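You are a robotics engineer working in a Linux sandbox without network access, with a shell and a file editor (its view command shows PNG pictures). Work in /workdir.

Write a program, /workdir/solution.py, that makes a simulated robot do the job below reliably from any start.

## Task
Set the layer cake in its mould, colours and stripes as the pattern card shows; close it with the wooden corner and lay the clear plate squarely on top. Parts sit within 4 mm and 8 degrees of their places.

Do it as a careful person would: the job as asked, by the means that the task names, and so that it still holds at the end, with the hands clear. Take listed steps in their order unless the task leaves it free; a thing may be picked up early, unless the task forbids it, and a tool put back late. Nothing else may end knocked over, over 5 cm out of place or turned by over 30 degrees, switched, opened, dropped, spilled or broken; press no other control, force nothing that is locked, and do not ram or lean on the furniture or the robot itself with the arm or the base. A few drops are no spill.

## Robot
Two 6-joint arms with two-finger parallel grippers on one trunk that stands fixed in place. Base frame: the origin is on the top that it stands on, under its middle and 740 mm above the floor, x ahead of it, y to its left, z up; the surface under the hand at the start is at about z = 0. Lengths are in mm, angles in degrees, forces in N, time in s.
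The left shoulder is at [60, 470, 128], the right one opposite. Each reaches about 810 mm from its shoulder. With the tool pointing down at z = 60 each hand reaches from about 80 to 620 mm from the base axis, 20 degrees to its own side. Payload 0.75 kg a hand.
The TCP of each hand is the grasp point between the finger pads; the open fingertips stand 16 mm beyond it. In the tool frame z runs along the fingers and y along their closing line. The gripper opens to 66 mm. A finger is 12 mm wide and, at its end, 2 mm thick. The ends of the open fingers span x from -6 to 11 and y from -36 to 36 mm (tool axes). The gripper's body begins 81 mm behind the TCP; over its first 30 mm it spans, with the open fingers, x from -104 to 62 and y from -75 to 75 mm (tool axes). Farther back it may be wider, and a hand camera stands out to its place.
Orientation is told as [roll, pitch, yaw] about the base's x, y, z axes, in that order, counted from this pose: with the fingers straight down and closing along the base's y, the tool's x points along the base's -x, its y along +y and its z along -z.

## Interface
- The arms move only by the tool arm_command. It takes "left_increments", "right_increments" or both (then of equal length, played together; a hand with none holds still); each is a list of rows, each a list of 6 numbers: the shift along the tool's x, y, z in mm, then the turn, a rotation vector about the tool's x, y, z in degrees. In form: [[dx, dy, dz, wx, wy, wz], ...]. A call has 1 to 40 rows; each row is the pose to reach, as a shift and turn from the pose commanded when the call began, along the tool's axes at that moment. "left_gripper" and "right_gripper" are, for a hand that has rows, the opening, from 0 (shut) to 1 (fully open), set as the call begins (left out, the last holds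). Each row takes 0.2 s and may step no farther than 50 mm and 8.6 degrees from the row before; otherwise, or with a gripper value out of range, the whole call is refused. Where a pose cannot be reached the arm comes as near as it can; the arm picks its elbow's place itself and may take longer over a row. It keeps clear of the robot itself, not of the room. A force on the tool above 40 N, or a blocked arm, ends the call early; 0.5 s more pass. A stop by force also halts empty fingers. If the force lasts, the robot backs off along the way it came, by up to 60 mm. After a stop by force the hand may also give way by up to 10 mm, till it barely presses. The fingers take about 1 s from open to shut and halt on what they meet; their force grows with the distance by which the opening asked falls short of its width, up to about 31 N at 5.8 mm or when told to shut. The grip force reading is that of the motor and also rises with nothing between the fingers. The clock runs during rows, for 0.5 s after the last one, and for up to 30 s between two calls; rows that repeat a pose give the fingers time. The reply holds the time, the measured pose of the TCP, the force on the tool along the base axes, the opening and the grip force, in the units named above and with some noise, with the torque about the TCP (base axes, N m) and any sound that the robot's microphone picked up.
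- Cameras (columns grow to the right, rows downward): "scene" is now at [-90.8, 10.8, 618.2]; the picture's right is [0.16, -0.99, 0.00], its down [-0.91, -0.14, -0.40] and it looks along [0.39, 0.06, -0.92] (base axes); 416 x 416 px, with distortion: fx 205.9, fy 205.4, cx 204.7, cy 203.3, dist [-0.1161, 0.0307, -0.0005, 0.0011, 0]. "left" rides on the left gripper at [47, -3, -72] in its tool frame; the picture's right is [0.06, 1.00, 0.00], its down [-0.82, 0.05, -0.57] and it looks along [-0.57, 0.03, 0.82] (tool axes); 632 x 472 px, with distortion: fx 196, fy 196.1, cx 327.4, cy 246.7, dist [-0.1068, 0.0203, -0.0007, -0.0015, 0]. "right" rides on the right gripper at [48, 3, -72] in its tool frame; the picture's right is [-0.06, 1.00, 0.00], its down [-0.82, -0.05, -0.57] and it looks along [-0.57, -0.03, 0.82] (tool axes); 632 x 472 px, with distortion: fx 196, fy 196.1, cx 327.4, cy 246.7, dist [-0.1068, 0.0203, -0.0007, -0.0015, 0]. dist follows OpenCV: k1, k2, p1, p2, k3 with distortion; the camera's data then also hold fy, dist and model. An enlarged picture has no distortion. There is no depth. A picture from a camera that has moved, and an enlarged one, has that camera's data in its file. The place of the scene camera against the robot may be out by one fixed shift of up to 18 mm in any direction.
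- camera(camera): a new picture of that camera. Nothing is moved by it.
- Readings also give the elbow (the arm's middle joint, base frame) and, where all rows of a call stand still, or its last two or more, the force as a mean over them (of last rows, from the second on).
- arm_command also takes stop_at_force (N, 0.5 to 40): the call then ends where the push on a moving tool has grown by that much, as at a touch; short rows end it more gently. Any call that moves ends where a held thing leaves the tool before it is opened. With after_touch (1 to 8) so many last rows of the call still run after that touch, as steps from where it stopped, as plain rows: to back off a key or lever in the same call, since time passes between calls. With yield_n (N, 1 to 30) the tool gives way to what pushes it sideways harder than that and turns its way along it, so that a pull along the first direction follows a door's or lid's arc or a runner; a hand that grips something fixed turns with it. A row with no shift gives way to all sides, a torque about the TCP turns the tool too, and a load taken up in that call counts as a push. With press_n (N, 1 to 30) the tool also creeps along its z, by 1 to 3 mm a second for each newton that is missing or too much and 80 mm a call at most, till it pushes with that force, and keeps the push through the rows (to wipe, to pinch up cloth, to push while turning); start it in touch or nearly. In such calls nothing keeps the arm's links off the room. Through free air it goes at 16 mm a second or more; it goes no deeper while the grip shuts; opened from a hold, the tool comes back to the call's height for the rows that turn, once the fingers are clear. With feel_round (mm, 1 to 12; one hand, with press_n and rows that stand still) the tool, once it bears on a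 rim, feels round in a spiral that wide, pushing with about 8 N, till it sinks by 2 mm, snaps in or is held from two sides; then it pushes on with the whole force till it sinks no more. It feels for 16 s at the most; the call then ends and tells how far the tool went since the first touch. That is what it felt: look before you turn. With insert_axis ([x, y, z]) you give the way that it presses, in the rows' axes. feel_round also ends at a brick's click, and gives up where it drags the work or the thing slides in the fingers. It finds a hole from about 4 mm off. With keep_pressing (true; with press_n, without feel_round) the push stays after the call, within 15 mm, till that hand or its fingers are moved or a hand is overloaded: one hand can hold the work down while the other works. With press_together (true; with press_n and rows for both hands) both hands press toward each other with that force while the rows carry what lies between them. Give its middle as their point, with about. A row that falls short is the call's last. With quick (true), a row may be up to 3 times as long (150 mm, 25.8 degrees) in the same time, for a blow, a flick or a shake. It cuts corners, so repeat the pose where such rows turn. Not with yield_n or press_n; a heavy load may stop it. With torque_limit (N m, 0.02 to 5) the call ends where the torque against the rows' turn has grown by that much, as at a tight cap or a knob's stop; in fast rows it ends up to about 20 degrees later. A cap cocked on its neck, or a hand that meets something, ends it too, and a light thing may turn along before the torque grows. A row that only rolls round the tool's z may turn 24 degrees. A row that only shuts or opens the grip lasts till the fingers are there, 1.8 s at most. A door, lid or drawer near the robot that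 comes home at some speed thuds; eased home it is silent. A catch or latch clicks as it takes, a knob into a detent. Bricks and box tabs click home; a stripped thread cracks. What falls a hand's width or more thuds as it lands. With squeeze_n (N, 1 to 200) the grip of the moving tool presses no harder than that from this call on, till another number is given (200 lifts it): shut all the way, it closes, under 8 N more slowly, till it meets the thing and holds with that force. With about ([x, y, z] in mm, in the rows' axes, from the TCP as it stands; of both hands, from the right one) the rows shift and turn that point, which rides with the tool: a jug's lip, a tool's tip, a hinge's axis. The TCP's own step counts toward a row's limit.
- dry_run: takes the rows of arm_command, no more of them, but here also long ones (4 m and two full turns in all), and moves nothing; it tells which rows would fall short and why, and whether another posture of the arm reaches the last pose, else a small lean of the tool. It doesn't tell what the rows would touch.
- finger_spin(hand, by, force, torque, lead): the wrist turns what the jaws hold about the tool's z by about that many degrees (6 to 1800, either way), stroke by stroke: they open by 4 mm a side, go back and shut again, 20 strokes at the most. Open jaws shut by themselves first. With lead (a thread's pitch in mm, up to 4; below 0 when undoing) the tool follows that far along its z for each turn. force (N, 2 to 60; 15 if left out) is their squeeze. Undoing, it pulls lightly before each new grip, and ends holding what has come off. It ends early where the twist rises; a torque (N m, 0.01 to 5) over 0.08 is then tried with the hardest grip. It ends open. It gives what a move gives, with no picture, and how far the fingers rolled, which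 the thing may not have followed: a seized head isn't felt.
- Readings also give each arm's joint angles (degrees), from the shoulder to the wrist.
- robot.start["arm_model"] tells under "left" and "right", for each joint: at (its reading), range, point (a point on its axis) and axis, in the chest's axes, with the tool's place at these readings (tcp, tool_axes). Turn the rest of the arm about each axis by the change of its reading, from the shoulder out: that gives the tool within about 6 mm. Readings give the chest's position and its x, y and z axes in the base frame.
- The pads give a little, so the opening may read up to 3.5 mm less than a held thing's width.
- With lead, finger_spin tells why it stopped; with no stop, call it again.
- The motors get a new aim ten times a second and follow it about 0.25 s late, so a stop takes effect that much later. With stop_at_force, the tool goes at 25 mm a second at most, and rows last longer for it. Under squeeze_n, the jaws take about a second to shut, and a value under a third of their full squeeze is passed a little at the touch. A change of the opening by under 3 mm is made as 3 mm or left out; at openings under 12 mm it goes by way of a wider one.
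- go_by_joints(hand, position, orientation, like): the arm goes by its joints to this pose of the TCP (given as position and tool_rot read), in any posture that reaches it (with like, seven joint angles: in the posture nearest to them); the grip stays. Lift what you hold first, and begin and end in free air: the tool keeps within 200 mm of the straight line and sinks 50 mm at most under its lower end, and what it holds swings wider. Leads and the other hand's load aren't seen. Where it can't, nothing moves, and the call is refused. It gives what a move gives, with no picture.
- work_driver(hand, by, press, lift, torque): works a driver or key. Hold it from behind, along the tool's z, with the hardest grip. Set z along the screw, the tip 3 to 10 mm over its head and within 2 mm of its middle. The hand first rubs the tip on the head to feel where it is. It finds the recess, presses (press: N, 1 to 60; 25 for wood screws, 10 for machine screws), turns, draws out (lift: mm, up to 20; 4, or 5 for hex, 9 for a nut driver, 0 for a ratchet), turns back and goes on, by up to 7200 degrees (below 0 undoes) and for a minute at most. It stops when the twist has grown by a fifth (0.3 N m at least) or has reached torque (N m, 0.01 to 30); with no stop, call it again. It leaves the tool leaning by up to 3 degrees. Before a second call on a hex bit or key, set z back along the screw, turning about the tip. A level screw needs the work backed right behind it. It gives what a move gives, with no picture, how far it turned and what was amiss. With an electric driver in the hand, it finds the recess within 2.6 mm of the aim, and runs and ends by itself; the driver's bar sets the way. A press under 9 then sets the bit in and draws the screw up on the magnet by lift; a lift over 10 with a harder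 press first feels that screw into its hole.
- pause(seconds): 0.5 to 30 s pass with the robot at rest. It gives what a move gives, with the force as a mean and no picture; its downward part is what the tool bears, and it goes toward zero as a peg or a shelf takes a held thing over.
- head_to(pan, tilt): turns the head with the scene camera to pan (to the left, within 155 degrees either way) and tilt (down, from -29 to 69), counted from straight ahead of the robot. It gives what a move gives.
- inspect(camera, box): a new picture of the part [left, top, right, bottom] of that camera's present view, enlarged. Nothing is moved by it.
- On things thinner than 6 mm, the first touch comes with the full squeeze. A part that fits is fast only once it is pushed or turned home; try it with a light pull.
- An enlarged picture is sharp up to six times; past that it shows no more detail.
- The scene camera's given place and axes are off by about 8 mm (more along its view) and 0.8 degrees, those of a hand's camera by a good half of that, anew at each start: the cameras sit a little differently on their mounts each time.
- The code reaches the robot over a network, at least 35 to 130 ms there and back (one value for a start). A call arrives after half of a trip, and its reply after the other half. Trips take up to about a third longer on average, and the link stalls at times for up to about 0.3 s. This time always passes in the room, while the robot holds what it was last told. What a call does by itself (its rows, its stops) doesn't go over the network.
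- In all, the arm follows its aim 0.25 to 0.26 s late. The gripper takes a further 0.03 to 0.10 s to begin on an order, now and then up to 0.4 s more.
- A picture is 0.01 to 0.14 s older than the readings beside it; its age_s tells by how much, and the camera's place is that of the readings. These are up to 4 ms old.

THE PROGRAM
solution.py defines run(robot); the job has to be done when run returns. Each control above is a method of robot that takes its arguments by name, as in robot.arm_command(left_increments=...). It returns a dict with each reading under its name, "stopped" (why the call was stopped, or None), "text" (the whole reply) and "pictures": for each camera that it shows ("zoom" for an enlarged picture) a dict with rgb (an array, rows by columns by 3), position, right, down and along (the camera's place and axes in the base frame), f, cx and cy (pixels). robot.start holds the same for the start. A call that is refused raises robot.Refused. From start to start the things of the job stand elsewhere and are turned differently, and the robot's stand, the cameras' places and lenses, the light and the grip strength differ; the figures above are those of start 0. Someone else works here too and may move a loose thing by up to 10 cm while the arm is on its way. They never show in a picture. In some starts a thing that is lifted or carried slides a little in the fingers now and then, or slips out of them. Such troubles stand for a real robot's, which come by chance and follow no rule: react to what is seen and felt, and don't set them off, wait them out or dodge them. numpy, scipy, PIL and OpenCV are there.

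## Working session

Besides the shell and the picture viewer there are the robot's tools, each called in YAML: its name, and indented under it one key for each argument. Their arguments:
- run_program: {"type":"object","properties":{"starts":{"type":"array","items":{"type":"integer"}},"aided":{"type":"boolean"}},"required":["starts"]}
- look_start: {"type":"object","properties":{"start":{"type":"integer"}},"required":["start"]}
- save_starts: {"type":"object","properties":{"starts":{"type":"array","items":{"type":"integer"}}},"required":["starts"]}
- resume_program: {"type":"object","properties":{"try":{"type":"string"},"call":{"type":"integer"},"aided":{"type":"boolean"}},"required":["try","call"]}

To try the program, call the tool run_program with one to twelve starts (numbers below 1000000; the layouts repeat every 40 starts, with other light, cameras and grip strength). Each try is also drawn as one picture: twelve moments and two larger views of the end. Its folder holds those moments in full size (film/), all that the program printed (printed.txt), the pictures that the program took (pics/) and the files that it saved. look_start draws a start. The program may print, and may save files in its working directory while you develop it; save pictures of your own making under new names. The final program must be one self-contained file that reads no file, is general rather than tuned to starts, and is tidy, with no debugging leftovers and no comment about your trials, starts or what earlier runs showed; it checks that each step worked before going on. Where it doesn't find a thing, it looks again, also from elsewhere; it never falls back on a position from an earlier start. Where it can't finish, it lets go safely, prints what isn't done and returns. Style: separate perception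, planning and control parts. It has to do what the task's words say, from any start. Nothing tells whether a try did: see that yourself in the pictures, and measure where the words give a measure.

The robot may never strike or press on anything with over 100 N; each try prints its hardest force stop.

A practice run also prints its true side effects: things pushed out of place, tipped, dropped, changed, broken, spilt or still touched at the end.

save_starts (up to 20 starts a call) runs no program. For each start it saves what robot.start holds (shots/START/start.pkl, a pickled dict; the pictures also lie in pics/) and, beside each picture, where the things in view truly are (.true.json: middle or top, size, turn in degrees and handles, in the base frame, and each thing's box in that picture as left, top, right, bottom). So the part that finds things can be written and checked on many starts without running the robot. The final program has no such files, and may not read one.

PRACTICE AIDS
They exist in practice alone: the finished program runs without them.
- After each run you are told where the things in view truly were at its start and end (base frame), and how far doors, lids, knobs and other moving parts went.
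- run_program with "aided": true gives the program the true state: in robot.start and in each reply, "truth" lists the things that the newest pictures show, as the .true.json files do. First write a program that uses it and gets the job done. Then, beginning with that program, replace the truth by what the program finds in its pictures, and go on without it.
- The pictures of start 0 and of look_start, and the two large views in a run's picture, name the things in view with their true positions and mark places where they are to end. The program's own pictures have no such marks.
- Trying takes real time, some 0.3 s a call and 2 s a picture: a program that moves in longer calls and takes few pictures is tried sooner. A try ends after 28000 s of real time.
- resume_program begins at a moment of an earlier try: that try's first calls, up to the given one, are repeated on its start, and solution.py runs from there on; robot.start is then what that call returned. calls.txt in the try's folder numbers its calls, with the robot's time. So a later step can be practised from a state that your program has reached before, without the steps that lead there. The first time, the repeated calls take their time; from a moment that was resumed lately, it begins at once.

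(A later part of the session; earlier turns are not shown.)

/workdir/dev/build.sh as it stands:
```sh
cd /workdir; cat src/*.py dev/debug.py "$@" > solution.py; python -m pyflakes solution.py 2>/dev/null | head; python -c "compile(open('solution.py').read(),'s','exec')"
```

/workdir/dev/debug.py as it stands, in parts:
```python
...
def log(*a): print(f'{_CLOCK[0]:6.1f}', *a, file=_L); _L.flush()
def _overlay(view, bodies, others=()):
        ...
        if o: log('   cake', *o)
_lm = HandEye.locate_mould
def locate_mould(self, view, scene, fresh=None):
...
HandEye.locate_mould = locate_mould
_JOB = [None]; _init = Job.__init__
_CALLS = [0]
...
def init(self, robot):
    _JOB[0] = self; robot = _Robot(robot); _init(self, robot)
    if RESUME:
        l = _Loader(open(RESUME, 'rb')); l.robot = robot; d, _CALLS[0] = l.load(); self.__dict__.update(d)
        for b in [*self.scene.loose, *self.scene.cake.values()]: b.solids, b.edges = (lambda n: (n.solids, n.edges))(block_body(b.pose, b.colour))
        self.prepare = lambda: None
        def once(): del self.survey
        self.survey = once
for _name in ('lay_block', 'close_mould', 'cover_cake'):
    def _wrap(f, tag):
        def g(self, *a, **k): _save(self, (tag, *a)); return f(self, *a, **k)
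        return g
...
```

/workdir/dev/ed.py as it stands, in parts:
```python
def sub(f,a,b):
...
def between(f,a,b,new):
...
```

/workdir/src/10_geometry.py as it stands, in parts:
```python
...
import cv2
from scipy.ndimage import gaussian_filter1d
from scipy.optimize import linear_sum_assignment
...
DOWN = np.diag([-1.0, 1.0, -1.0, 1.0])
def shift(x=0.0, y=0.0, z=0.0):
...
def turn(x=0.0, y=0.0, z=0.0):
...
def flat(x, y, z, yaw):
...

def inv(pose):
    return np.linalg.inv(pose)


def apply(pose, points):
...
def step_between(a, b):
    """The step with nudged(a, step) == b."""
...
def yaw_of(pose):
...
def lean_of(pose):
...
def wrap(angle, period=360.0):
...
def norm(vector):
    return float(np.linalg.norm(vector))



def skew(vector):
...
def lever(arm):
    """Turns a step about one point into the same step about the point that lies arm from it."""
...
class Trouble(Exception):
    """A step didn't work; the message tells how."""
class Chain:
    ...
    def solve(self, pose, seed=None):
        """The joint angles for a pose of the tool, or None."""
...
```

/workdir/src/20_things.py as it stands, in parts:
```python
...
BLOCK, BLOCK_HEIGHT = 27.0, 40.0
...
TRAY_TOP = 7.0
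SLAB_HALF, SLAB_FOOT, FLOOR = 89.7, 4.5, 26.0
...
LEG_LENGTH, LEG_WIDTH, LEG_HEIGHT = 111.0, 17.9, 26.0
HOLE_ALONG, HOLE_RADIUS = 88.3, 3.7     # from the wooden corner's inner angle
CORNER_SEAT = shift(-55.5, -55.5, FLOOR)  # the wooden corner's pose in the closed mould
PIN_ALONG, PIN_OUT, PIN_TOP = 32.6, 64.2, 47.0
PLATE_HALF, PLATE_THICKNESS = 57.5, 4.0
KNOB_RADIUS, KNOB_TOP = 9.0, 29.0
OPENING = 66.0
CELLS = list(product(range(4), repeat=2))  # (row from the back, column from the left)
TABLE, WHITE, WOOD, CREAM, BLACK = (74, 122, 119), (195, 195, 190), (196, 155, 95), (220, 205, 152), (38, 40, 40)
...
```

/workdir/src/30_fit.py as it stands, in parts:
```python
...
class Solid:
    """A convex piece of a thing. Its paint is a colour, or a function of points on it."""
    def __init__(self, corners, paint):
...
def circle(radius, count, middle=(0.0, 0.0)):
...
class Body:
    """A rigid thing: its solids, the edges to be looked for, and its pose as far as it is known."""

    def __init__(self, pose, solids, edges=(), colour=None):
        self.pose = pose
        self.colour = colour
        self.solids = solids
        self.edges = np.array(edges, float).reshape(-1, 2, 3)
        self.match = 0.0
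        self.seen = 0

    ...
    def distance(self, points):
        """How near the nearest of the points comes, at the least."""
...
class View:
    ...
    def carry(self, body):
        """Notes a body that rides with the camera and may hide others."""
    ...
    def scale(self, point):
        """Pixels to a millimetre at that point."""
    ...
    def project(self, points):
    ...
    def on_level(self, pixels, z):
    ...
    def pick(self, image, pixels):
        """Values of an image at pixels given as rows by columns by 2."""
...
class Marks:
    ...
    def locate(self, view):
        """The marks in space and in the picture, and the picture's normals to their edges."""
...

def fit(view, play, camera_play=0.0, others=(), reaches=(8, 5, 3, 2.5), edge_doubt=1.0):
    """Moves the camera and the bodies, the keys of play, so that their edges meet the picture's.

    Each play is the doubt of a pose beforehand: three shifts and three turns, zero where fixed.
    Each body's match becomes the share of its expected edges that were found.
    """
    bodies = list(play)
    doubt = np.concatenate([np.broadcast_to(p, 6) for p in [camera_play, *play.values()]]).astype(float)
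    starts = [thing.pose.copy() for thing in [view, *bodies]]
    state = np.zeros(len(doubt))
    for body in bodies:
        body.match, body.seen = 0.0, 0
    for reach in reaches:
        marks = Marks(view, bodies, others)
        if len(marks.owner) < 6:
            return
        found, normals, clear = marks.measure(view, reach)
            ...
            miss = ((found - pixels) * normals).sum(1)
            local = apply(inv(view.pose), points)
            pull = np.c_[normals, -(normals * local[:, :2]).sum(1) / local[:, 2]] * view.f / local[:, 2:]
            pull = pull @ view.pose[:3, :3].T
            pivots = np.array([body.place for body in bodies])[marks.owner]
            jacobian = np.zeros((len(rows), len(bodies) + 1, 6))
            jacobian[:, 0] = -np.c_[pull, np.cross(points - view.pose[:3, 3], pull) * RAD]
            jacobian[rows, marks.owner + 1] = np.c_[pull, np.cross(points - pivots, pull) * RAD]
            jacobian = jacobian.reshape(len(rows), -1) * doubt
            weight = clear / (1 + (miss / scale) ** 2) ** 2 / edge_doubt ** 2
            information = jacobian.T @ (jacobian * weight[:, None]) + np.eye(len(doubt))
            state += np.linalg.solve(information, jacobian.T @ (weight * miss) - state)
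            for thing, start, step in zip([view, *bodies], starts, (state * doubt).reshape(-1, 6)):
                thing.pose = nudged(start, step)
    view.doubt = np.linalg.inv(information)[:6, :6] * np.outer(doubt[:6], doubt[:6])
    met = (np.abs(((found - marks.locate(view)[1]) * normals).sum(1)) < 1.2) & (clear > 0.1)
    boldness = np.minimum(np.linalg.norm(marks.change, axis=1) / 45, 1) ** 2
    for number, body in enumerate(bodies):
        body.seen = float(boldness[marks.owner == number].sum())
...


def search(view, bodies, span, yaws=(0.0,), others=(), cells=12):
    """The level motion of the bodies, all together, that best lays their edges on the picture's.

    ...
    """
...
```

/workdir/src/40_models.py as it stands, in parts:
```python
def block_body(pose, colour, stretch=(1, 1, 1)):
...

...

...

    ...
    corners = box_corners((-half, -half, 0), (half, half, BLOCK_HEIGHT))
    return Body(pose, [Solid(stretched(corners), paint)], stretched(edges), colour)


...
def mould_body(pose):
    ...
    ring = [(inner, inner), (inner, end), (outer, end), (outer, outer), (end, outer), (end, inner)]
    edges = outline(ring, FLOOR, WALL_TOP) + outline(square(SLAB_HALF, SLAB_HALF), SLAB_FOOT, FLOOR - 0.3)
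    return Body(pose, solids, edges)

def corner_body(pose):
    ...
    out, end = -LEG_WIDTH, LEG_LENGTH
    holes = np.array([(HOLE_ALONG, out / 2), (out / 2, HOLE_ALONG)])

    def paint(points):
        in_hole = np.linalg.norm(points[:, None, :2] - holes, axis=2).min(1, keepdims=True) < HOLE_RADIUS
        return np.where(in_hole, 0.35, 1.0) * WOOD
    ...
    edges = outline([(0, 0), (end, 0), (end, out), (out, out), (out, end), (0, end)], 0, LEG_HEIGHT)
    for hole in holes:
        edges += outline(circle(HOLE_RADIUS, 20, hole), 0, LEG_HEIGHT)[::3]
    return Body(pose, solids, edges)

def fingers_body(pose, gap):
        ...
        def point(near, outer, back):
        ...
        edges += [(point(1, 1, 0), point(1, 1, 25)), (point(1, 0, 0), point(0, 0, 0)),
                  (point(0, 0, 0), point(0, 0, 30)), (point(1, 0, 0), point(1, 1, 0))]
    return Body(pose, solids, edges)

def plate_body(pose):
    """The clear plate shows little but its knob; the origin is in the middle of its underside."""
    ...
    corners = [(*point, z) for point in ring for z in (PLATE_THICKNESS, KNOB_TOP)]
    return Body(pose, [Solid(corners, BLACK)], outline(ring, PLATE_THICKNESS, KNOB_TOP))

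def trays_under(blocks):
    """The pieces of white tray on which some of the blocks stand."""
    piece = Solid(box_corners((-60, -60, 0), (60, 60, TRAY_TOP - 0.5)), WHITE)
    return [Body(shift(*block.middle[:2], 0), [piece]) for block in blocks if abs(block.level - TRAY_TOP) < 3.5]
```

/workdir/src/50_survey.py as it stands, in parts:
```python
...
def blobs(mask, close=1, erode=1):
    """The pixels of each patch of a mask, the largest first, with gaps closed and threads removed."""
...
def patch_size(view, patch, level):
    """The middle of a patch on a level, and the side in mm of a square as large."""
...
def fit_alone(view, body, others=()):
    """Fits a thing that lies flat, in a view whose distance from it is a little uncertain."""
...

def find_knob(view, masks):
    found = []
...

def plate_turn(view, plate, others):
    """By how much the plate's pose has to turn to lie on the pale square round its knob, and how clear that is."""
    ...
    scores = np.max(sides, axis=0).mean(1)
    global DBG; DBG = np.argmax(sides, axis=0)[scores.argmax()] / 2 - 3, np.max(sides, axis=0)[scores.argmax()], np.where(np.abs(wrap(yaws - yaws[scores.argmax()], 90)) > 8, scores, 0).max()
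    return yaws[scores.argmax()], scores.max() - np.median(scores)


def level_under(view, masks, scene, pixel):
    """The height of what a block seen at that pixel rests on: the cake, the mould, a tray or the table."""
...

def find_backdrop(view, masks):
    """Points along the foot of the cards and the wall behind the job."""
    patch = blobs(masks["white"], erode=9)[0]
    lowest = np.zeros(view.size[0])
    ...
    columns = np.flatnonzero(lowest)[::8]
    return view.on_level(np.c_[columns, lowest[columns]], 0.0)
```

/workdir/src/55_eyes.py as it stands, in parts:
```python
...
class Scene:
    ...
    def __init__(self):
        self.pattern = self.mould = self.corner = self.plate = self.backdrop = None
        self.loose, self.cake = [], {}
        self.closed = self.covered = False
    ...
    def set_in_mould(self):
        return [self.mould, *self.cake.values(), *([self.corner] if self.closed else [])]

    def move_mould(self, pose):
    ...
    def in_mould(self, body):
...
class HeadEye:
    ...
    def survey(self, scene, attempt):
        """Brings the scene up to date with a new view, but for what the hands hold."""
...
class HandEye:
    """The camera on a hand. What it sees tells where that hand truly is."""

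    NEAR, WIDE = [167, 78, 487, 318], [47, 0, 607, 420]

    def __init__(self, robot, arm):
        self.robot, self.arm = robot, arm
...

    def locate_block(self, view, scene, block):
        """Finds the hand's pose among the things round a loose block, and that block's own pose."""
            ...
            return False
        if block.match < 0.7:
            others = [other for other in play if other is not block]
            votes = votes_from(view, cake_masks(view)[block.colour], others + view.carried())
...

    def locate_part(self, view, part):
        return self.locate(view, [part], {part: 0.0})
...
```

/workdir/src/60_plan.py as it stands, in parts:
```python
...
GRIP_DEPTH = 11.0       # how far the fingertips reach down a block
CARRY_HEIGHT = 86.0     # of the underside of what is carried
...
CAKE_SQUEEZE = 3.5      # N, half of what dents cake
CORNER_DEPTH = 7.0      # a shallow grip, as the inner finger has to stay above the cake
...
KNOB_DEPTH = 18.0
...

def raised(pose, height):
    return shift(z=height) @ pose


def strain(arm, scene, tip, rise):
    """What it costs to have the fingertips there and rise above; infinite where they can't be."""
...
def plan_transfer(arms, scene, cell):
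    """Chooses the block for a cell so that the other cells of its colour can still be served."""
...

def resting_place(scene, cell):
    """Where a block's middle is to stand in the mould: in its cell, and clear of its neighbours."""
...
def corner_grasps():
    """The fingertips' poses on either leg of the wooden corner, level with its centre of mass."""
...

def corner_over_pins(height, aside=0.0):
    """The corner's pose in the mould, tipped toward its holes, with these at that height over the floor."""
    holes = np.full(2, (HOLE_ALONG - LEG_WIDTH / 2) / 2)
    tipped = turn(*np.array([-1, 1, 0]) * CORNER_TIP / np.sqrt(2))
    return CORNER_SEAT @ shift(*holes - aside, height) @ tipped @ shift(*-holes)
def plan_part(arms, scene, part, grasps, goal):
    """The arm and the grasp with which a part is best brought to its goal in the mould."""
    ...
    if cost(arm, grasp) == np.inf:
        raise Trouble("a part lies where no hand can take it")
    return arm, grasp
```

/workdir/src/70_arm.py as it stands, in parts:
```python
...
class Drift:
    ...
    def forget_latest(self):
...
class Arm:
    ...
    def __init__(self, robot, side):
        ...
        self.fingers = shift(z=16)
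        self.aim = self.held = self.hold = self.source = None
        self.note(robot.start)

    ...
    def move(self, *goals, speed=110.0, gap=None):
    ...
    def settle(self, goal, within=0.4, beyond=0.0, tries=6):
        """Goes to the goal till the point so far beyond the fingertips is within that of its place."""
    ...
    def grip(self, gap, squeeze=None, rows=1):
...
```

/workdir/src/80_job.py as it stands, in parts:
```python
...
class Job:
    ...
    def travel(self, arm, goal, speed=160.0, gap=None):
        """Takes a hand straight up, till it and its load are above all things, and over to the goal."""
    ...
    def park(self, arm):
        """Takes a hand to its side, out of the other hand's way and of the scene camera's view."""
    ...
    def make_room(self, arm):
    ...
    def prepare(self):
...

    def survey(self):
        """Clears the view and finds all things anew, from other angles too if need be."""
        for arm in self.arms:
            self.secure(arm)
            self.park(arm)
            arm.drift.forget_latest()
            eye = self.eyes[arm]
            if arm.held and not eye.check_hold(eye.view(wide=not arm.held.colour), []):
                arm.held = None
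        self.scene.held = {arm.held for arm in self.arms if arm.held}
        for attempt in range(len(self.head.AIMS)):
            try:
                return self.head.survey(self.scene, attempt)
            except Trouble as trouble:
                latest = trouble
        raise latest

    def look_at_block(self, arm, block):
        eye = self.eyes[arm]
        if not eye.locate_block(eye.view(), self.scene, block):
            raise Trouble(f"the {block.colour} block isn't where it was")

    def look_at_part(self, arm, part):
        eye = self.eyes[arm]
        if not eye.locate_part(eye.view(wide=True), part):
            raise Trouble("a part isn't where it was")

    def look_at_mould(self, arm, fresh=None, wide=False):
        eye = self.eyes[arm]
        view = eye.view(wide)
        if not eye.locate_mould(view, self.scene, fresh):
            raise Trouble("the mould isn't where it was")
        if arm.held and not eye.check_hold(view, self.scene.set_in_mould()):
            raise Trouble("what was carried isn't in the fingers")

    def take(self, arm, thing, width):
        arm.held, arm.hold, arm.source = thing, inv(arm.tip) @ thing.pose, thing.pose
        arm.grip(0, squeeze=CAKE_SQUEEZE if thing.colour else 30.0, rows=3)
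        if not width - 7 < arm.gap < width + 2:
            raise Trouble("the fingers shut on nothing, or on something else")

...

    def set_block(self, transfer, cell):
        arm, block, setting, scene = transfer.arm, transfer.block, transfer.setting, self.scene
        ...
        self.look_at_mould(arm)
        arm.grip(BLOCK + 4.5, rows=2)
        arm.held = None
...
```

View /workdir/view/a.png

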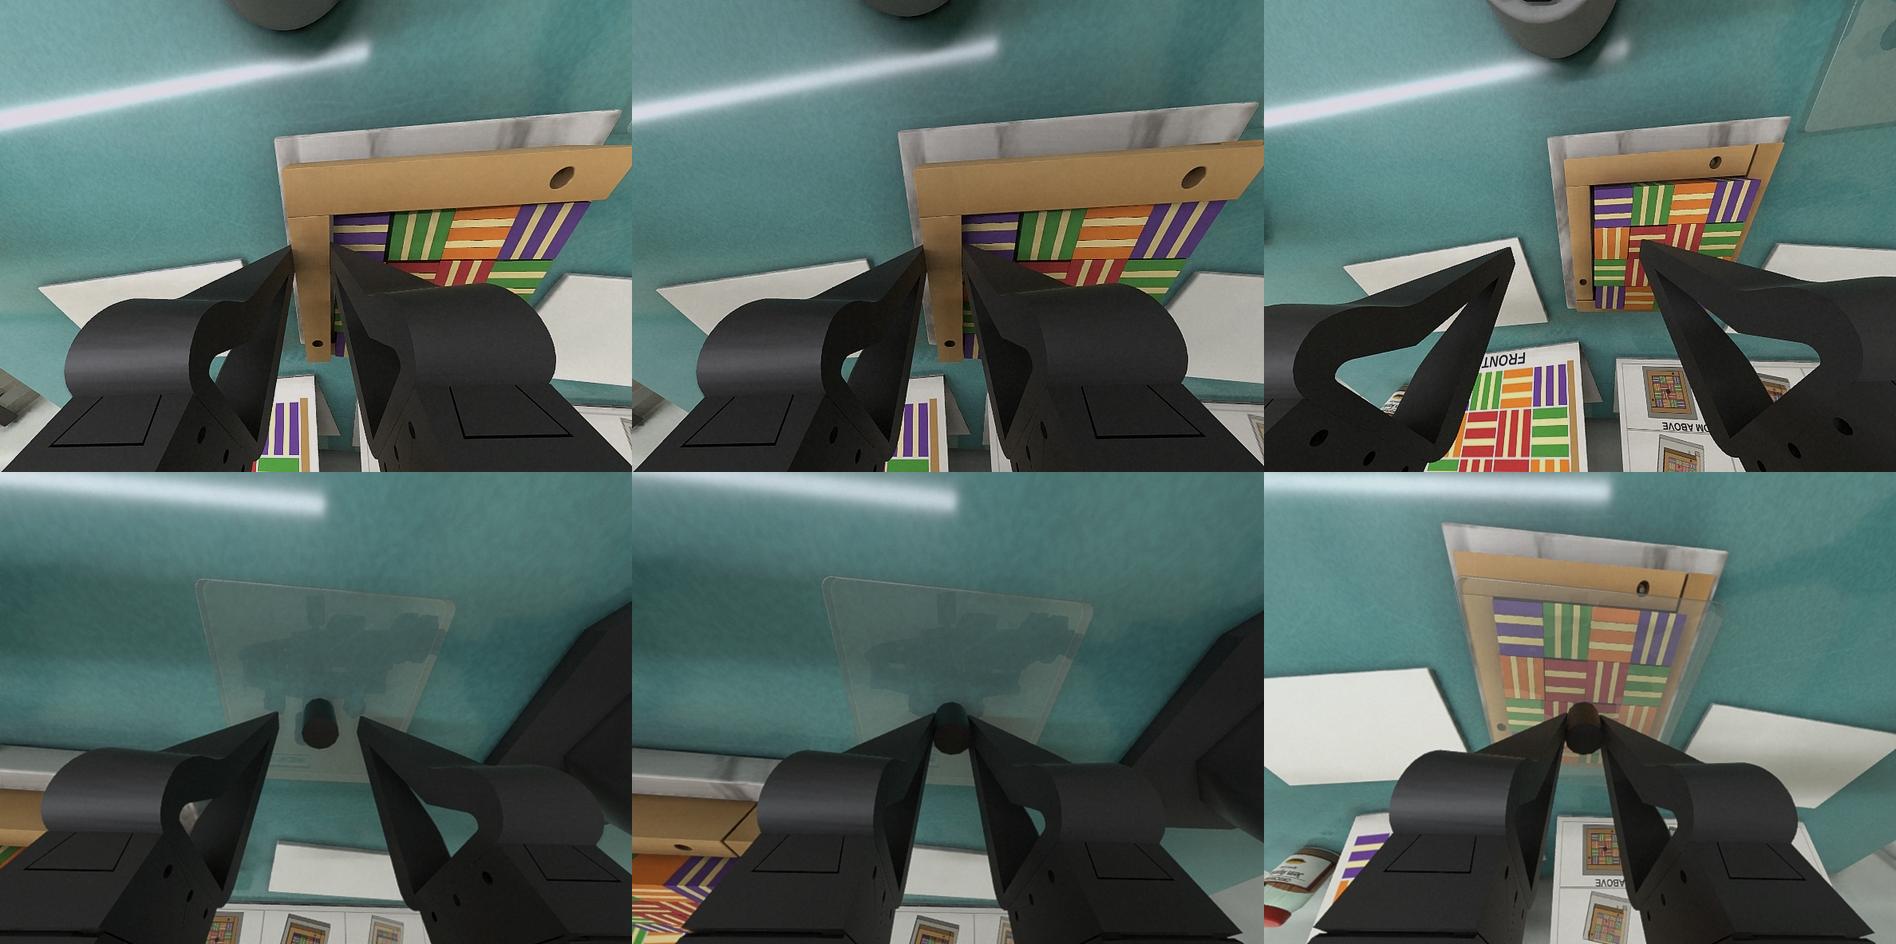

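```bash
cd /workdir && python - <<'E'
exec(open('dev/ed.py').read())
sub('src/10_geometry.py','from scipy.ndimage','from scipy.linalg import block_diag\nfrom scipy.ndimage')
sub('src/10_geometry.py','    return float(np.linalg.norm(vector))\n\n\n','    return float(np.linalg.norm(vector))\n\n')
sub('src/10_geometry.py','def inv(pose):','def raised(pose, height):\n    return shift(z=height) @ pose\n\n\ndef inv(pose):')
sub('src/60_plan.py','def raised(pose, height):\n    return shift(z=height) @ pose\n\n\n','')
f='src/20_things.py'
sub(f,'KNOB_RADIUS, KNOB_TOP = 9.0, 29.0\n','PLATE_SEAT = shift(0.5, 0.5, FLOOR + BLOCK_HEIGHT)\nKNOB_RADIUS, KNOB_TOP = 9.0, 29.0\n')
sub(f,'PLATE_HALF, PLATE_THICKNESS = 57.5, 4.0','PLATE_HALF, PLATE_THICKNESS = 57.2, 4.0')
sub(f,"HOLE_ALONG, HOLE_RADIUS = 88.3, 3.7     # from the wooden corner's inner angle\n","HOLES = np.array([(88.3, -LEG_WIDTH / 2, 0), (-LEG_WIDTH / 2, 88.3, 0)])  # from the wooden corner's inner angle\nHOLE_RADIUS = 3.7\n")
sub(f,"PIN_ALONG, PIN_OUT, PIN_TOP = 32.6, 64.2, 47.0","PIN_TOP = 47.0")
f='src/30_fit.py'
sub(f,'''    def __init__(self, pose, solids, edges=(), colour=None):
        self.pose = pose
''','''    def __init__(self, name, pose, solids, edges=(), colour=None):
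        self.name = name
        self.pose = pose
''')
sub(f,'''def fit(view, play, camera_play=0.0, others=(), reaches=(8, 5, 3, 2.5), edge_doubt=1.0):''','''def fit(view, play, camera_play=0.0, others=(), reaches=(8, 5, 3, 2.5)):''')
sub(f,'''three shifts and three turns, zero where fixed.
    Each body's match''','''three shifts and three turns, zero where fixed,
    or a matrix with such a step in each column. Each body's match''')
sub(f," becomes the share of its expected edges that were found.\n"," becomes the share of its\n    expected edges that were found.\n")
sub(f,'''    doubt = np.concatenate([np.broadcast_to(p, 6) for p in [camera_play, *play.values()]]).astype(float)
''','''    doubt = block_diag(*[steps if np.ndim(steps) == 2 else np.eye(6) * steps for steps in [camera_play, *play.values()]])
''')
sub(f,"jacobian.reshape(len(rows), -1) * doubt","jacobian.reshape(len(rows), -1) @ doubt")
sub(f," ** 2 / edge_doubt ** 2"," ** 2")
sub(f,"(state * doubt).reshape","(doubt @ state).reshape")
sub(f,"np.linalg.inv(information)[:6, :6] * np.outer(doubt[:6], doubt[:6])","doubt[:6] @ np.linalg.solve(information, doubt[:6].T)")
sub(f,'''def search(view''','''def fit_best(view, body, starts, play, others, enough=0.85):
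    """Fits a body from each of the starting poses, till one does well enough, and keeps the best."""
    first = float(np.clip(3 * view.scale(body.middle), 5, 12))
    results = []
    for start in starts:
        body.pose = start
        fit(view, {body: play}, others=others, reaches=(first, 0.7 * first, 4, 2.5, 2.5))
        results.append((body.match * min(1.0, body.seen / 25), body.pose))
        if results[-1][0] > enough:
            break
    body.match, body.pose = max(results, key=lambda result: result[0])
    return body.match


def search(view''')
f='src/40_models.py'
sub(f,"Body(pose, [Solid(stretched","Body(colour + \" block\", pose, [Solid(stretched")
sub(f,"FLOOR - 0.3)\n    return Body(pose","FLOOR - 0.3)\n    return Body(\"mould\", pose")
sub(f,"LEG_HEIGHT)[::3]\n    return Body(pose","LEG_HEIGHT)[::3]\n    return Body(\"wooden corner\", pose")
sub(f,"point(1, 1, 0))]\n    return Body(pose","point(1, 1, 0))]\n    return Body(\"fingers\", pose")
sub(f,"Body(pose, [Solid(corners, BLACK)]","Body(\"plate\", pose, [Solid(corners, BLACK)]")
sub(f,"Body(shift(*block","Body(\"tray\", shift(*block")
sub(f,"    holes = np.array([(HOLE_ALONG, out / 2), (out / 2, HOLE_ALONG)])\n","")
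sub(f,"points[:, None, :2] - holes","points[:, None, :2] - HOLES[:, :2]")
sub(f,"for hole in holes","for hole in HOLES")
f='src/50_survey.py'
between(f,"    global DBG","    return yaws","")
between(f,"def find_knob","def plate_turn","")
sub(f,"def level_under",'''def square_up(view, plate, others):
    """Turns the plate's pose to lie on its rim; tells whether that could be made out."""
    yaw, clarity = plate_turn(view, plate, others)
    if clarity > 0.2:
        plate.pose = plate.pose @ turn(z=yaw)
    return clarity > 0.2


def find_plate(view, masks, others):
    found = []
    for patch in blobs(masks["black"], erode=3):
        middle, size = patch_size(view, patch, 16.0)
        if 13 < size < 27 and middle[0] < 450:
            plate = fit_alone(view, plate_body(shift(*middle[:2], 0)))
            if plate.match > 0.6 and square_up(view, plate, others):
                found.append(plate)
    return max(found, key=lambda plate: plate.match, default=None)


def level_under''')
sub(f,'''    return view.on_level(np.c_[columns, lowest[columns]], 0.0)''','''    return view.on_level(np.c_[columns, lowest[columns]], 0.0)


def find_spots(view, masks, scene):
    """The places on the trays that are bare all round."""
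    grid = np.mgrid[80:440:12, -480:481:12, TRAY_TOP:TRAY_TOP + 1].reshape(3, -1).T
    disc = [(*point, 0) for radius in (6, 15, 24) for point in circle(radius, 12)]
    white = view.pick(masks["white"].astype(np.float32), view.project(grid[:, None] + disc))
    return [spot for spot in grid[white.min(1) > 0.5]
            if scene.mould.distance([spot]) > 35 and np.linalg.norm(scene.backdrop - spot, axis=1).min() > 30
            and spot[0] < scene.backdrop[np.abs(scene.backdrop[:, 1] - spot[1]).argmin(), 0]]''')
f='src/55_eyes.py'
sub(f,"self.loose, self.cake = [], {}","self.loose, self.spots, self.cake = [], [], {}")
sub(f,"find_knob(view, masks)","find_plate(view, masks, [scene.mould])")
sub(f,"find_backdrop(view, masks)\n","find_backdrop(view, masks)\n        scene.spots = find_spots(view, masks, scene)\n")
sub(f,'''        return [self.mould, *self.cake.values(), *([self.corner] if self.closed else [])]
''','''        parts = [part for part, is_set in ((self.corner, self.closed), (self.plate, self.covered)) if is_set]
        return [self.mould, *self.cake.values(), *parts]
''')
between(f,"    def locate_part",None,'''    def locate_part(self, view, scene, part):
        """Finds the hand's pose against the wooden corner or the plate, wherever that lies."""
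        if scene.mould.distance(part.corners()) < 5 or part.level > FLOOR:
            return self.locate_mould(view, scene) and self.find_in_mould(view, scene, part, [part.pose])
        if not self.locate(view, [part], {part: 0.0}):
            return False
        if part is scene.plate:
            square_up(view, part, [scene.mould])
        return True

    def locate_mould(self, view, scene, others=()):
        play = {body: (0.4, 0.4, 0, 0, 0, 0.7) for body in scene.set_in_mould()}
        play[scene.mould] = 0.0
        return self.locate(view, list(play), play, others)

    def find_in_mould(self, view, scene, thing, guesses):
        """Measures the pose of a thing that should lie as one of the guesses has it; tells whether it could."""
        others = [body for body in scene.set_in_mould() if body is not thing]
        if thing is scene.plate:
            return fit_best(view, thing, guesses, (3, 3, 0, 0, 0, 0), others) > 0.55 and square_up(view, thing, others)
        return fit_best(view, thing, guesses, (2, 2, 1.5, 3, 3, 3), others) > 0.6

    def check_hold(self, view, others):
        """Measures how the held thing lies in the fingers; tells whether it was found there."""
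        arm, held = self.arm, view.held
        del view.riders[held]
        tip = view.pose @ inv(arm.mount) @ arm.fingers
        held.pose = tip @ arm.hold
        if held.name == "plate":
            square_up(view, held, others)
            found = arm.gap > KNOB_RADIUS
        else:
            play = lever(held.place - tip[:3, 3]) @ np.kron(np.eye(2), tip[:3, :3]) * (2, 1, 2, 1.5, 3, 1.5)
            starts = [tip @ shift(x, 0, z) @ turn(y=swing) @ arm.hold for x, z, swing in self.SLIDES]
            found = fit_best(view, held, starts, play, others, enough=0.8) > 0.6
        if found:
            arm.hold = inv(tip) @ held.pose
        held.pose = tip @ arm.hold
        view.carry(held)
        return found
''')
sub(f,"[47, 0, 607, 420]\n","[47, 0, 607, 420]\n    SLIDES = [(0, 0, 0), (0, 3, 0), (0, 0, 12), (0, 0, -12), (4, 0, 0), (-4, 0, 0), (0, 6, 0), (0, 3, 24), (0, 3, -24)]\n")
f='src/60_plan.py'
sub(f,'''    holes = np.full(2, (HOLE_ALONG - LEG_WIDTH / 2) / 2)
''','''    holes = HOLES.mean(0)[:2]
''')
sub(f,"def corner_over_pins",'''def plate_grasps():
    return [shift(z=KNOB_TOP - KNOB_DEPTH) @ turn(z=heading) @ DOWN for heading in range(0, 360, 15)]


def corner_over_pins''')
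sub(f,'raise Trouble("a part lies where no hand can take it")','raise Trouble(f"the {part.name} lies where no hand can take it")')
sub(f,'''def resting_place''','''def hand_is_clear(scene, tip):
    """Whether the gripper's body keeps off the table and the things on it."""
    points = apply(tip, np.mgrid[-104:76:15, -75:76:15, -127:-96:30].reshape(3, -1).T)
    return points[:, 2].min() > TRAY_TOP + 10 and all(thing.distance(points) > 10 for thing in scene.things())


def plan_put_down(arm, scene, block, hold):
    """The fingertips' pose with which a block so held is best set on a tray, and what that costs."""
    choices = []
    for pitch in range(-45, 46, 3):
        carried = turn(y=pitch) @ DOWN @ hold
        tilt = np.degrees(np.arccos(min(1.0, np.abs(carried[2, :3]).max())))
        if tilt < 18:
            choices.append((30 * (lean_of(carried) > 45) + (tilt / 5) ** 2 + (pitch / 15) ** 2, pitch))
    things = [thing for thing in scene.things() if thing is not block]
    crowding = [max(0.0, 50 - min(thing.distance([spot + (0, 0, 20)]) for thing in things)) / 3 for spot in scene.spots]
    trials = sorted((cost + crowded + abs(yaw) / 90 + abs(norm((spot - arm.chain.points[1])[:2]) - 350) / 100, pitch, yaw, tuple(spot))
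                    for cost, pitch in sorted(choices)[:8] for spot, crowded in zip(scene.spots, crowding)
                    for yaw in range(-180, 180, 30) if crowded < 7)
    best = (None, np.inf)
    for cost, pitch, yaw, spot in trials[:1500]:
        if cost >= best[1]:
            break
        tip = turn(z=yaw) @ turn(y=pitch) @ DOWN
        corners = apply(tip @ hold, block.solids[0].corners)
        tip[:3, 3] = np.subtract(spot, (*corners.mean(0)[:2], corners[:, 2].min()))
        if hand_is_clear(scene, tip):
            best = min(best, (tip, cost + strain(arm, scene, tip, CARRY_HEIGHT - TRAY_TOP)), key=lambda entry: entry[1])
    return best


def resting_place''')
f='src/70_arm.py'
sub(f,'''        self.aim = self.held = self.hold = self.source = None
''','''        self.aim = self.held = self.hold = self.source = None
''')
f='src/80_job.py'
between(f,"    def survey(self)","    def set_block",'''    def survey(self):
        """Clears the view and finds all things anew, from other angles too if need be."""
        for arm in self.arms:
            self.secure(arm)
            self.park(arm)
            arm.drift.forget_latest()
            if arm.held:
                self.eyes[arm].check_hold(self.eyes[arm].view(wide=not arm.held.colour), [])
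        for attempt in range(len(self.head.AIMS)):
            try:
                return self.head.survey(self.scene, attempt)
            except Trouble as trouble:
                latest = trouble
        raise latest

    def look_at_block(self, arm, block):
        eye = self.eyes[arm]
        if not eye.locate_block(eye.view(), self.scene, block):
            raise Trouble(f"the {block.name} isn't where it was")

    def look_at_part(self, arm, part):
        eye = self.eyes[arm]
        if not eye.locate_part(eye.view(wide=True), self.scene, part):
            raise Trouble(f"the {part.name} isn't where it was")

    def look_at_mould(self, arm, wide=False, others=()):
        eye = self.eyes[arm]
        view = eye.view(wide)
        if not eye.locate_mould(view, self.scene, others):
            raise Trouble("the mould isn't where it was")
        if arm.held and not eye.check_hold(view, self.scene.set_in_mould()):
            raise Trouble(f"the {arm.held.name} doesn't lie in the fingers as it did")
        return view

    def look_at_result(self, arm, thing, guesses):
        """Measures how a thing that has just been let go of lies in the mould."""
        view = self.look_at_mould(arm, wide=not thing.colour, others=[thing])
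        if not self.eyes[arm].find_in_mould(view, self.scene, thing, [self.scene.mould.pose @ pose for pose in guesses]):
            raise Trouble(f"the {thing.name} isn't where it was set")
        return self.scene.in_mould(thing)

    def take(self, arm, thing, width):
        arm.held, arm.hold, arm.source = thing, inv(arm.tip) @ thing.pose, thing.pose
        self.scene.held.add(thing)
        arm.grip(0, squeeze=CAKE_SQUEEZE if thing.colour else 30.0, rows=3)
        if not width - 7 < arm.gap < width + 2:
            raise Trouble(f"the fingers didn't shut on the {thing.name}")

    def let_go(self, arm, gap, rise=18.0):
        """Opens the fingers to the gap, and fully once they have risen clear."""
        self.scene.held.discard(arm.held)
        arm.held = None
        arm.grip(gap, rows=2)
        arm.move(raised(arm.tip, rise), speed=25)
        arm.move(raised(arm.tip, 30), gap=OPENING)

    def secure(self, arm):
        """After a mishap: lets go of a thing that has hardly been lifted, or else feels whether it is still held."""
        if arm.held:
            arm.held.pose = arm.tip @ arm.hold
            if norm(arm.held.place - arm.source[:3, 3]) < 8:
                return self.let_go(arm, arm.gap + 10)
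            arm.grip(0, rows=2)
            if arm.gap < 8:
                self.scene.held.discard(arm.held)
                arm.held = None

    def pick_block(self, arm, block, grasp, gap):
        planned = block.pose
        self.make_room(arm)
        self.travel(arm, raised(block.pose @ grasp, CARRY_HEIGHT - block.level), gap=gap)
        for height, speed in ((GRIP_DEPTH + 12, 110), (4, 50), (None, None)):
            self.look_at_block(arm, block)
            change = step_between(planned, block.pose)
            if norm(change[:3]) > 6 or norm(change[3:]) > 15:
                raise Trouble(f"the {block.name} lies otherwise than planned for")
            if height:
                arm.move(raised(block.pose @ grasp, height), speed=speed)
        arm.settle(block.pose @ grasp, within=1.0)
        self.scene.loose.remove(block)
        self.take(arm, block, BLOCK)

    def put_down(self, arm):
        """Sets the held block on a bare place of a tray."""
        block, scene, eye = arm.held, self.scene, self.eyes[arm]
        tip = plan_put_down(arm, scene, block, arm.hold)[0]
        if tip is None:
            raise Trouble(f"there is no room to put the {block.name} down")
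        self.make_room(arm)
        self.travel(arm, raised(tip, CARRY_HEIGHT - TRAY_TOP), speed=110)
        for height in (20, 6):
            eye.locate_near(eye.view(wide=True), scene, tip[:3, 3])
            arm.move(raised(tip, height), speed=60)
        arm.settle(raised(tip, 2), within=1.0)
        self.let_go(arm, arm.gap + 16, rise=25)

''')
between(f,"        arm.grip(BLOCK + 4.5, rows=2)",None,'''        self.let_go(arm, BLOCK + 4.5)
        aimed = flat(*resting_place(scene, cell), FLOOR, turned)
        block.pose = scene.mould.pose @ aimed
        measured = self.look_at_result(arm, block, [aimed, shift(-3) @ aimed, shift(0, -3) @ aimed])
        block.pose = scene.mould.pose @ flat(*measured[:2, 3], FLOOR, yaw_of(measured))
        scene.cake[cell] = block

    def lay_block(self, cell):
        transfer = plan_transfer(self.arms, self.scene, cell)
        self.pick_block(transfer.arm, transfer.block, transfer.grasp, transfer.gap)
        self.set_block(transfer, cell)

    def fetch(self, part, grasps, goal, depth, width):
        """Has an arm take the wooden corner or the plate and lift it, unless one holds it; returns that arm."""
        for arm in self.arms:
            if arm.held is part:
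                return arm
        arm, grasp = plan_part(self.arms, self.scene, part, grasps, goal)
        self.make_room(arm)
        self.travel(arm, raised(part.pose @ grasp, max(40, 90 - part.level)), gap=width + 26)
        for height in (depth + 15, 4):
            self.look_at_part(arm, part)
            arm.move(raised(part.pose @ grasp, height), speed=70)
        self.look_at_part(arm, part)
        arm.settle(part.pose @ grasp, within=0.7)
        self.take(arm, part, width)
        arm.move(raised(arm.tip, 20), speed=50)
        if not self.eyes[arm].check_hold(self.eyes[arm].view(wide=True), self.scene.set_in_mould()):
            raise Trouble(f"the {part.name} hasn't come up with the fingers")
        return arm

    def close_mould(self):
        scene, corner = self.scene, self.scene.corner
        arm = self.fetch(corner, corner_grasps(), corner_over_pins(PIN_TOP - FLOOR), CORNER_DEPTH, LEG_WIDTH)

        def tip_for(height, aside=0.0):
            return scene.mould.pose @ corner_over_pins(height, aside) @ inv(arm.hold)

        self.travel(arm, tip_for(CARRY_HEIGHT - FLOOR, 20), speed=90)
        for height, aside in ((34, 8), (PIN_TOP - FLOOR + 3, 3)):
            self.look_at_mould(arm, wide=True)
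            arm.move(tip_for(height, aside), speed=40)
        for _ in range(2):
            self.look_at_mould(arm, wide=True)
            arm.settle(tip_for(PIN_TOP - FLOOR + 2), within=0.5)
        self.look_at_mould(arm, wide=True)
        lowest = FLOOR + BLOCK_HEIGHT + 1.5
        arm.move(raised(tip_for(0), lowest - tip_for(0)[2, 3]), speed=10)
        self.look_at_mould(arm, wide=True)
        self.let_go(arm, LEG_WIDTH + 8, rise=25)
        corner.pose = scene.mould.pose @ CORNER_SEAT
        guesses = [raised(CORNER_SEAT, height) for height in (0, 7, 14, 21)] + [corner_over_pins(height) for height in (7, 14, 21)]
        miss = step_between(CORNER_SEAT, self.look_at_result(arm, corner, guesses))
        scene.closed = norm(miss[:3]) < 2.5 and norm(miss[3:]) < 3
        if not scene.closed:
            raise Trouble("the wooden corner hasn't slid down its pins")

    def cover_cake(self):
        scene, plate = self.scene, self.scene.plate
        arm = self.fetch(plate, plate_grasps(), PLATE_SEAT, KNOB_DEPTH, 2 * KNOB_RADIUS)

        def tip_for(height):
            return scene.mould.pose @ raised(PLATE_SEAT, height) @ inv(arm.hold)

        self.travel(arm, tip_for(CARRY_HEIGHT - PLATE_SEAT[2, 3]), speed=90)
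        for height in (8, 3):
            self.look_at_mould(arm, wide=True)
            arm.move(tip_for(height), speed=40)
        self.look_at_mould(arm, wide=True)
        arm.settle(tip_for(0.7), within=0.7)
        self.let_go(arm, 2 * KNOB_RADIUS + 14, rise=15)
        plate.pose = scene.mould.pose @ PLATE_SEAT
        miss = step_between(PLATE_SEAT, self.look_at_result(arm, plate, [shift(*aside) @ PLATE_SEAT for aside in [(0, 0), *circle(5, 6)]]))
        scene.covered = norm(miss[:3]) < 2.2 and norm(miss[3:]) < 4

    def work(self):
        for arm in self.arms:
            if arm.held and arm.held.colour:
                self.put_down(arm)
                self.survey()
        for cell in CELLS:
            if cell not in self.scene.cake:
                self.lay_block(cell)
        if not self.scene.closed:
            self.close_mould()
        for _ in range(3):
            if not self.scene.covered:
                self.cover_cake()
        self.survey()


def run(robot):
    job = Job(robot)
    job.prepare()
    for _ in range(8):
        try:
            job.survey()
            return job.work()
        except Trouble as trouble:
            print(f"Looking again, as {trouble}.")
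    print("Not done.")
''')
f='src/55_eyes.py'
between(f,"    def locate_block","        if block.match < 0.7",'''    def locate_near(self, view, scene, place):
        """Finds the hand's pose among the loose blocks round a place, and the mould if that is near."""
        play = {block: (1, 1, 0, 0, 0, 4) for block in scene.loose if norm(block.place - place) < 140}
        if norm(scene.mould.place - place) < 150:
            play.update(dict.fromkeys(scene.set_in_mould(), 0.0))
        return bool(play) and self.locate(view, list(play), play, trays_under(scene.loose))

    def locate_block(self, view, scene, block):
        """Finds the hand's pose among the things round a loose block, and that block's own pose."""
        if not self.locate_near(view, scene, block.place):
            return False
        ground = trays_under(scene.loose)
''')
sub(f,"others = [other for other in play if other is not block]","others = [other for other in scene.things() if other is not block and norm(other.place - block.place) < 150]")
f='dev/debug.py'
between(f,"_lm = HandEye.locate_mould","_JOB = [None]",'''_lm = HandEye.find_in_mould
def find_in_mould(self, view, scene, thing, guesses):
    ok = _lm(self, view, scene, thing, guesses)
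    p = scene.in_mould(thing); log('  SET', thing.name, int(ok), p[:3, 3], 'lean', round(lean_of(p), 1), 'yaw', round(wrap(yaw_of(p), 90), 1), f'm={thing.match:.2f}/{thing.seen:.0f}')
    cv2.imwrite(f'looks/{view.n:03d}h.jpg', _overlay(view, [thing], [b for b in scene.set_in_mould() if b is not thing]))
    return ok
HandEye.find_in_mould = find_in_mould
_pt = plate_turn
def plate_turn(*a):
    r = _pt(*a); log('   rim', np.round(r, 2)); return r
''')
sub(f,"for _name in ('lay_block', 'close_mould', 'cover_cake'):","for _name in ('lay_block', 'close_mould', 'cover_cake', 'put_down'):")
sub(f,"(tag, *a))","(tag, *[x for x in a if isinstance(x, tuple)]))")
sub(f,"        self.prepare = lambda: None\n","""        s = self.scene; s.mould.name = 'mould'; s.spots = getattr(s, 'spots', [])
        for b in [*s.loose, *s.cake.values()]: b.name = b.colour + ' block'
        for b, make in ((s.corner, corner_body), (s.plate, plate_body)): n = make(b.pose); b.solids, b.edges, b.name = n.solids, n.edges, n.name
        self.prepare = lambda: None
""")
E
echo "RESUME='/workdir/runs/019_start8/state_480.pkl'" > dev/r.py; sh dev/build.sh dev/r.py; sed -n 478,483p runs/019_start8/calls.txt | cut -c1-150; python dev/t8.py 2>&1 | tail -8
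```

```text
478 622.3 s arm_command
479 622.3 s inspect
480 623.9 s arm_command
481 630.1 s arm_command
482 630.2 s inspect
483 631.8 s arm_command
6 16 [1, -3, 0, 1, 1, -2, 1, -1, -2, -1, 0, -4, 2, 0, 0] [0.82 0.82 0.86] [(0.75, 0, 349), (0.75, 0, 287), (0.75, 0, 286), (0.73, 0, 282), (0.45, 90, 454), (0.43, 0, 469), (0.4, 90, 429), (0.39, 0, 460), (0.38, 0, 473), (0.37, 0, 475)]
7 16 [0, -1, 0, -1, -1, -1, -1, -1, 1, 0, 0, -1, 1, 0, -2] [0.9  0.94 0.94] [(0.8, 0, 241), (0.8, 0, 230), (0.8, 0, 200), (0.79, 0, 270), (0.45, 90, 375), (0.42, 90, 393), (0.42, 0, 412), (0.4, 0, 405)]
8 16 [0, 0, 0, -1, -2, -1, 1, -1, 0, 1, -1, -2, 0, -1, -4] [0.85 0.89 0.95] [(0.78, 0, 227), (0.76, 0, 294), (0.76, 0, 261), (0.75, 0, 326), (0.42, 90, 396), (0.41, 0, 442), (0.4, 90, 404), (0.39, 0, 438), (0.38, 0, 436), (0.38, 0, 422), (0.37, 90, 404), (0.35, 90, 458)]
9 16 [0, 0, 1, 0, 0, 0, 0, 0, 0, 0, 1, 1, 1, 0, -1] [0.66 0.95 0.95] [(0.82, 0, 271), (0.81, 0, 325), (0.8, 0, 327), (0.79, 0, 258)]
10 16 [0, 1, 0, 0, 2, -1, 1, 0, 1, 1, 0, -2, 1, 0, 2] [0.86 0.89 0.95] [(0.82, 0, 244), (0.81, 0, 282), (0.79, 0, 340), (0.78, 0, 314), (0.43, 90, 416), (0.42, 0, 457), (0.39, 90, 467), (0.39, 0, 449), (0.38, 0, 449), (0.37, 0, 456)]
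11 16 [-1, 0, 0, 0, 1, 0, 0, -1, -2, -2, 0, -1, -1, -1, 0] [0.9  0.9  0.93] [(0.81, 0, 262), (0.81, 0, 219), (0.8, 0, 231), (0.8, 0, 197), (0.46, 90, 421), (0.42, 90, 393), (0.42, 0, 452), (0.38, 90, 479)]
```

resume_program:
  try: "019_start8"
  call: 480

```text
start 8: the program ran to its end; ended at 720 s after 71 calls; force stops 0; side effects: none; picture: runs/020_start8/film.png
truly, at the start (base frame, mm): cake mould middle [223.0, 44.0, 26.0], turned -86.0 degrees; striped cake block middle [260.0, 373.0, 27.0], turned -3.0 degrees; striped cake block middle [302.0, -352.0, 27.0], turned -80.0 degrees; striped cake block middle [306.0, 239.0, 27.0], turned -101.0 degrees; striped cake block middle [269.0, 435.0, 27.0], turned 1.0 degrees; striped cake block middle [316.0, 301.0, 27.0], turned -95.0 degrees; striped cake block middle [227.0, -232.0, 27.0], turned -89.0 degrees; striped cake block middle [241.0, 249.0, 27.0], turned -5.0 degrees; striped cake block middle [293.0, -227.0, 27.0], turned 13.0 degrees; striped cake block middle [288.0, -164.0, 27.0], turned -92.0 degrees; striped cake block middle [236.0, -357.0, 27.0], turned -92.0 degrees; striped cake block middle [222.0, -169.0, 27.0], turned 1.0 degrees; striped cake block middle [297.0, -289.0, 27.0], turned -86.0 degrees; striped cake block middle [325.0, 363.0, 27.0], turned -91.0 degrees; striped cake block middle [250.0, 311.0, 27.0], turned -90.0 degrees; striped cake block middle [334.0, 426.0, 27.0], turned -94.0 degrees
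truly, at the end (base frame, mm): cake mould middle [223.0, 44.0, 26.0], turned -86.0 degrees; striped cake block middle [179.0, 83.0, 46.0], turned 4.0 degrees; striped cake block middle [240.0, 5.0, 46.0], turned -85.0 degrees; striped cake block middle [266.0, 34.0, 46.0], turned -86.0 degrees; striped cake block middle [262.0, 89.0, 46.0], turned 94.0 degrees; striped cake block middle [234.0, 87.0, 46.0], turned -176.0 degrees; striped cake block middle [236.0, 60.0, 46.0], turned -86.0 degrees; striped cake block middle [209.0, 58.0, 46.0], turned 4.0 degrees; striped cake block middle [183.0, 30.0, 46.0], turned 4.0 degrees; striped cake block middle [263.0, 61.0, 46.0], turned 4.0 degrees; striped cake block middle [211.0, 32.0, 46.0], turned -86.0 degrees; striped cake block middle [238.0, 32.0, 46.0], turned 5.0 degrees; striped cake block middle [181.0, 57.0, 46.0], turned -86.0 degrees; striped cake block middle [267.0, 7.0, 46.0], turned 4.0 degrees; striped cake block middle [213.0, 4.0, 46.0], turned -175.0 degrees; striped cake block middle [207.0, 85.0, 46.0], turned -86.0 degrees
```

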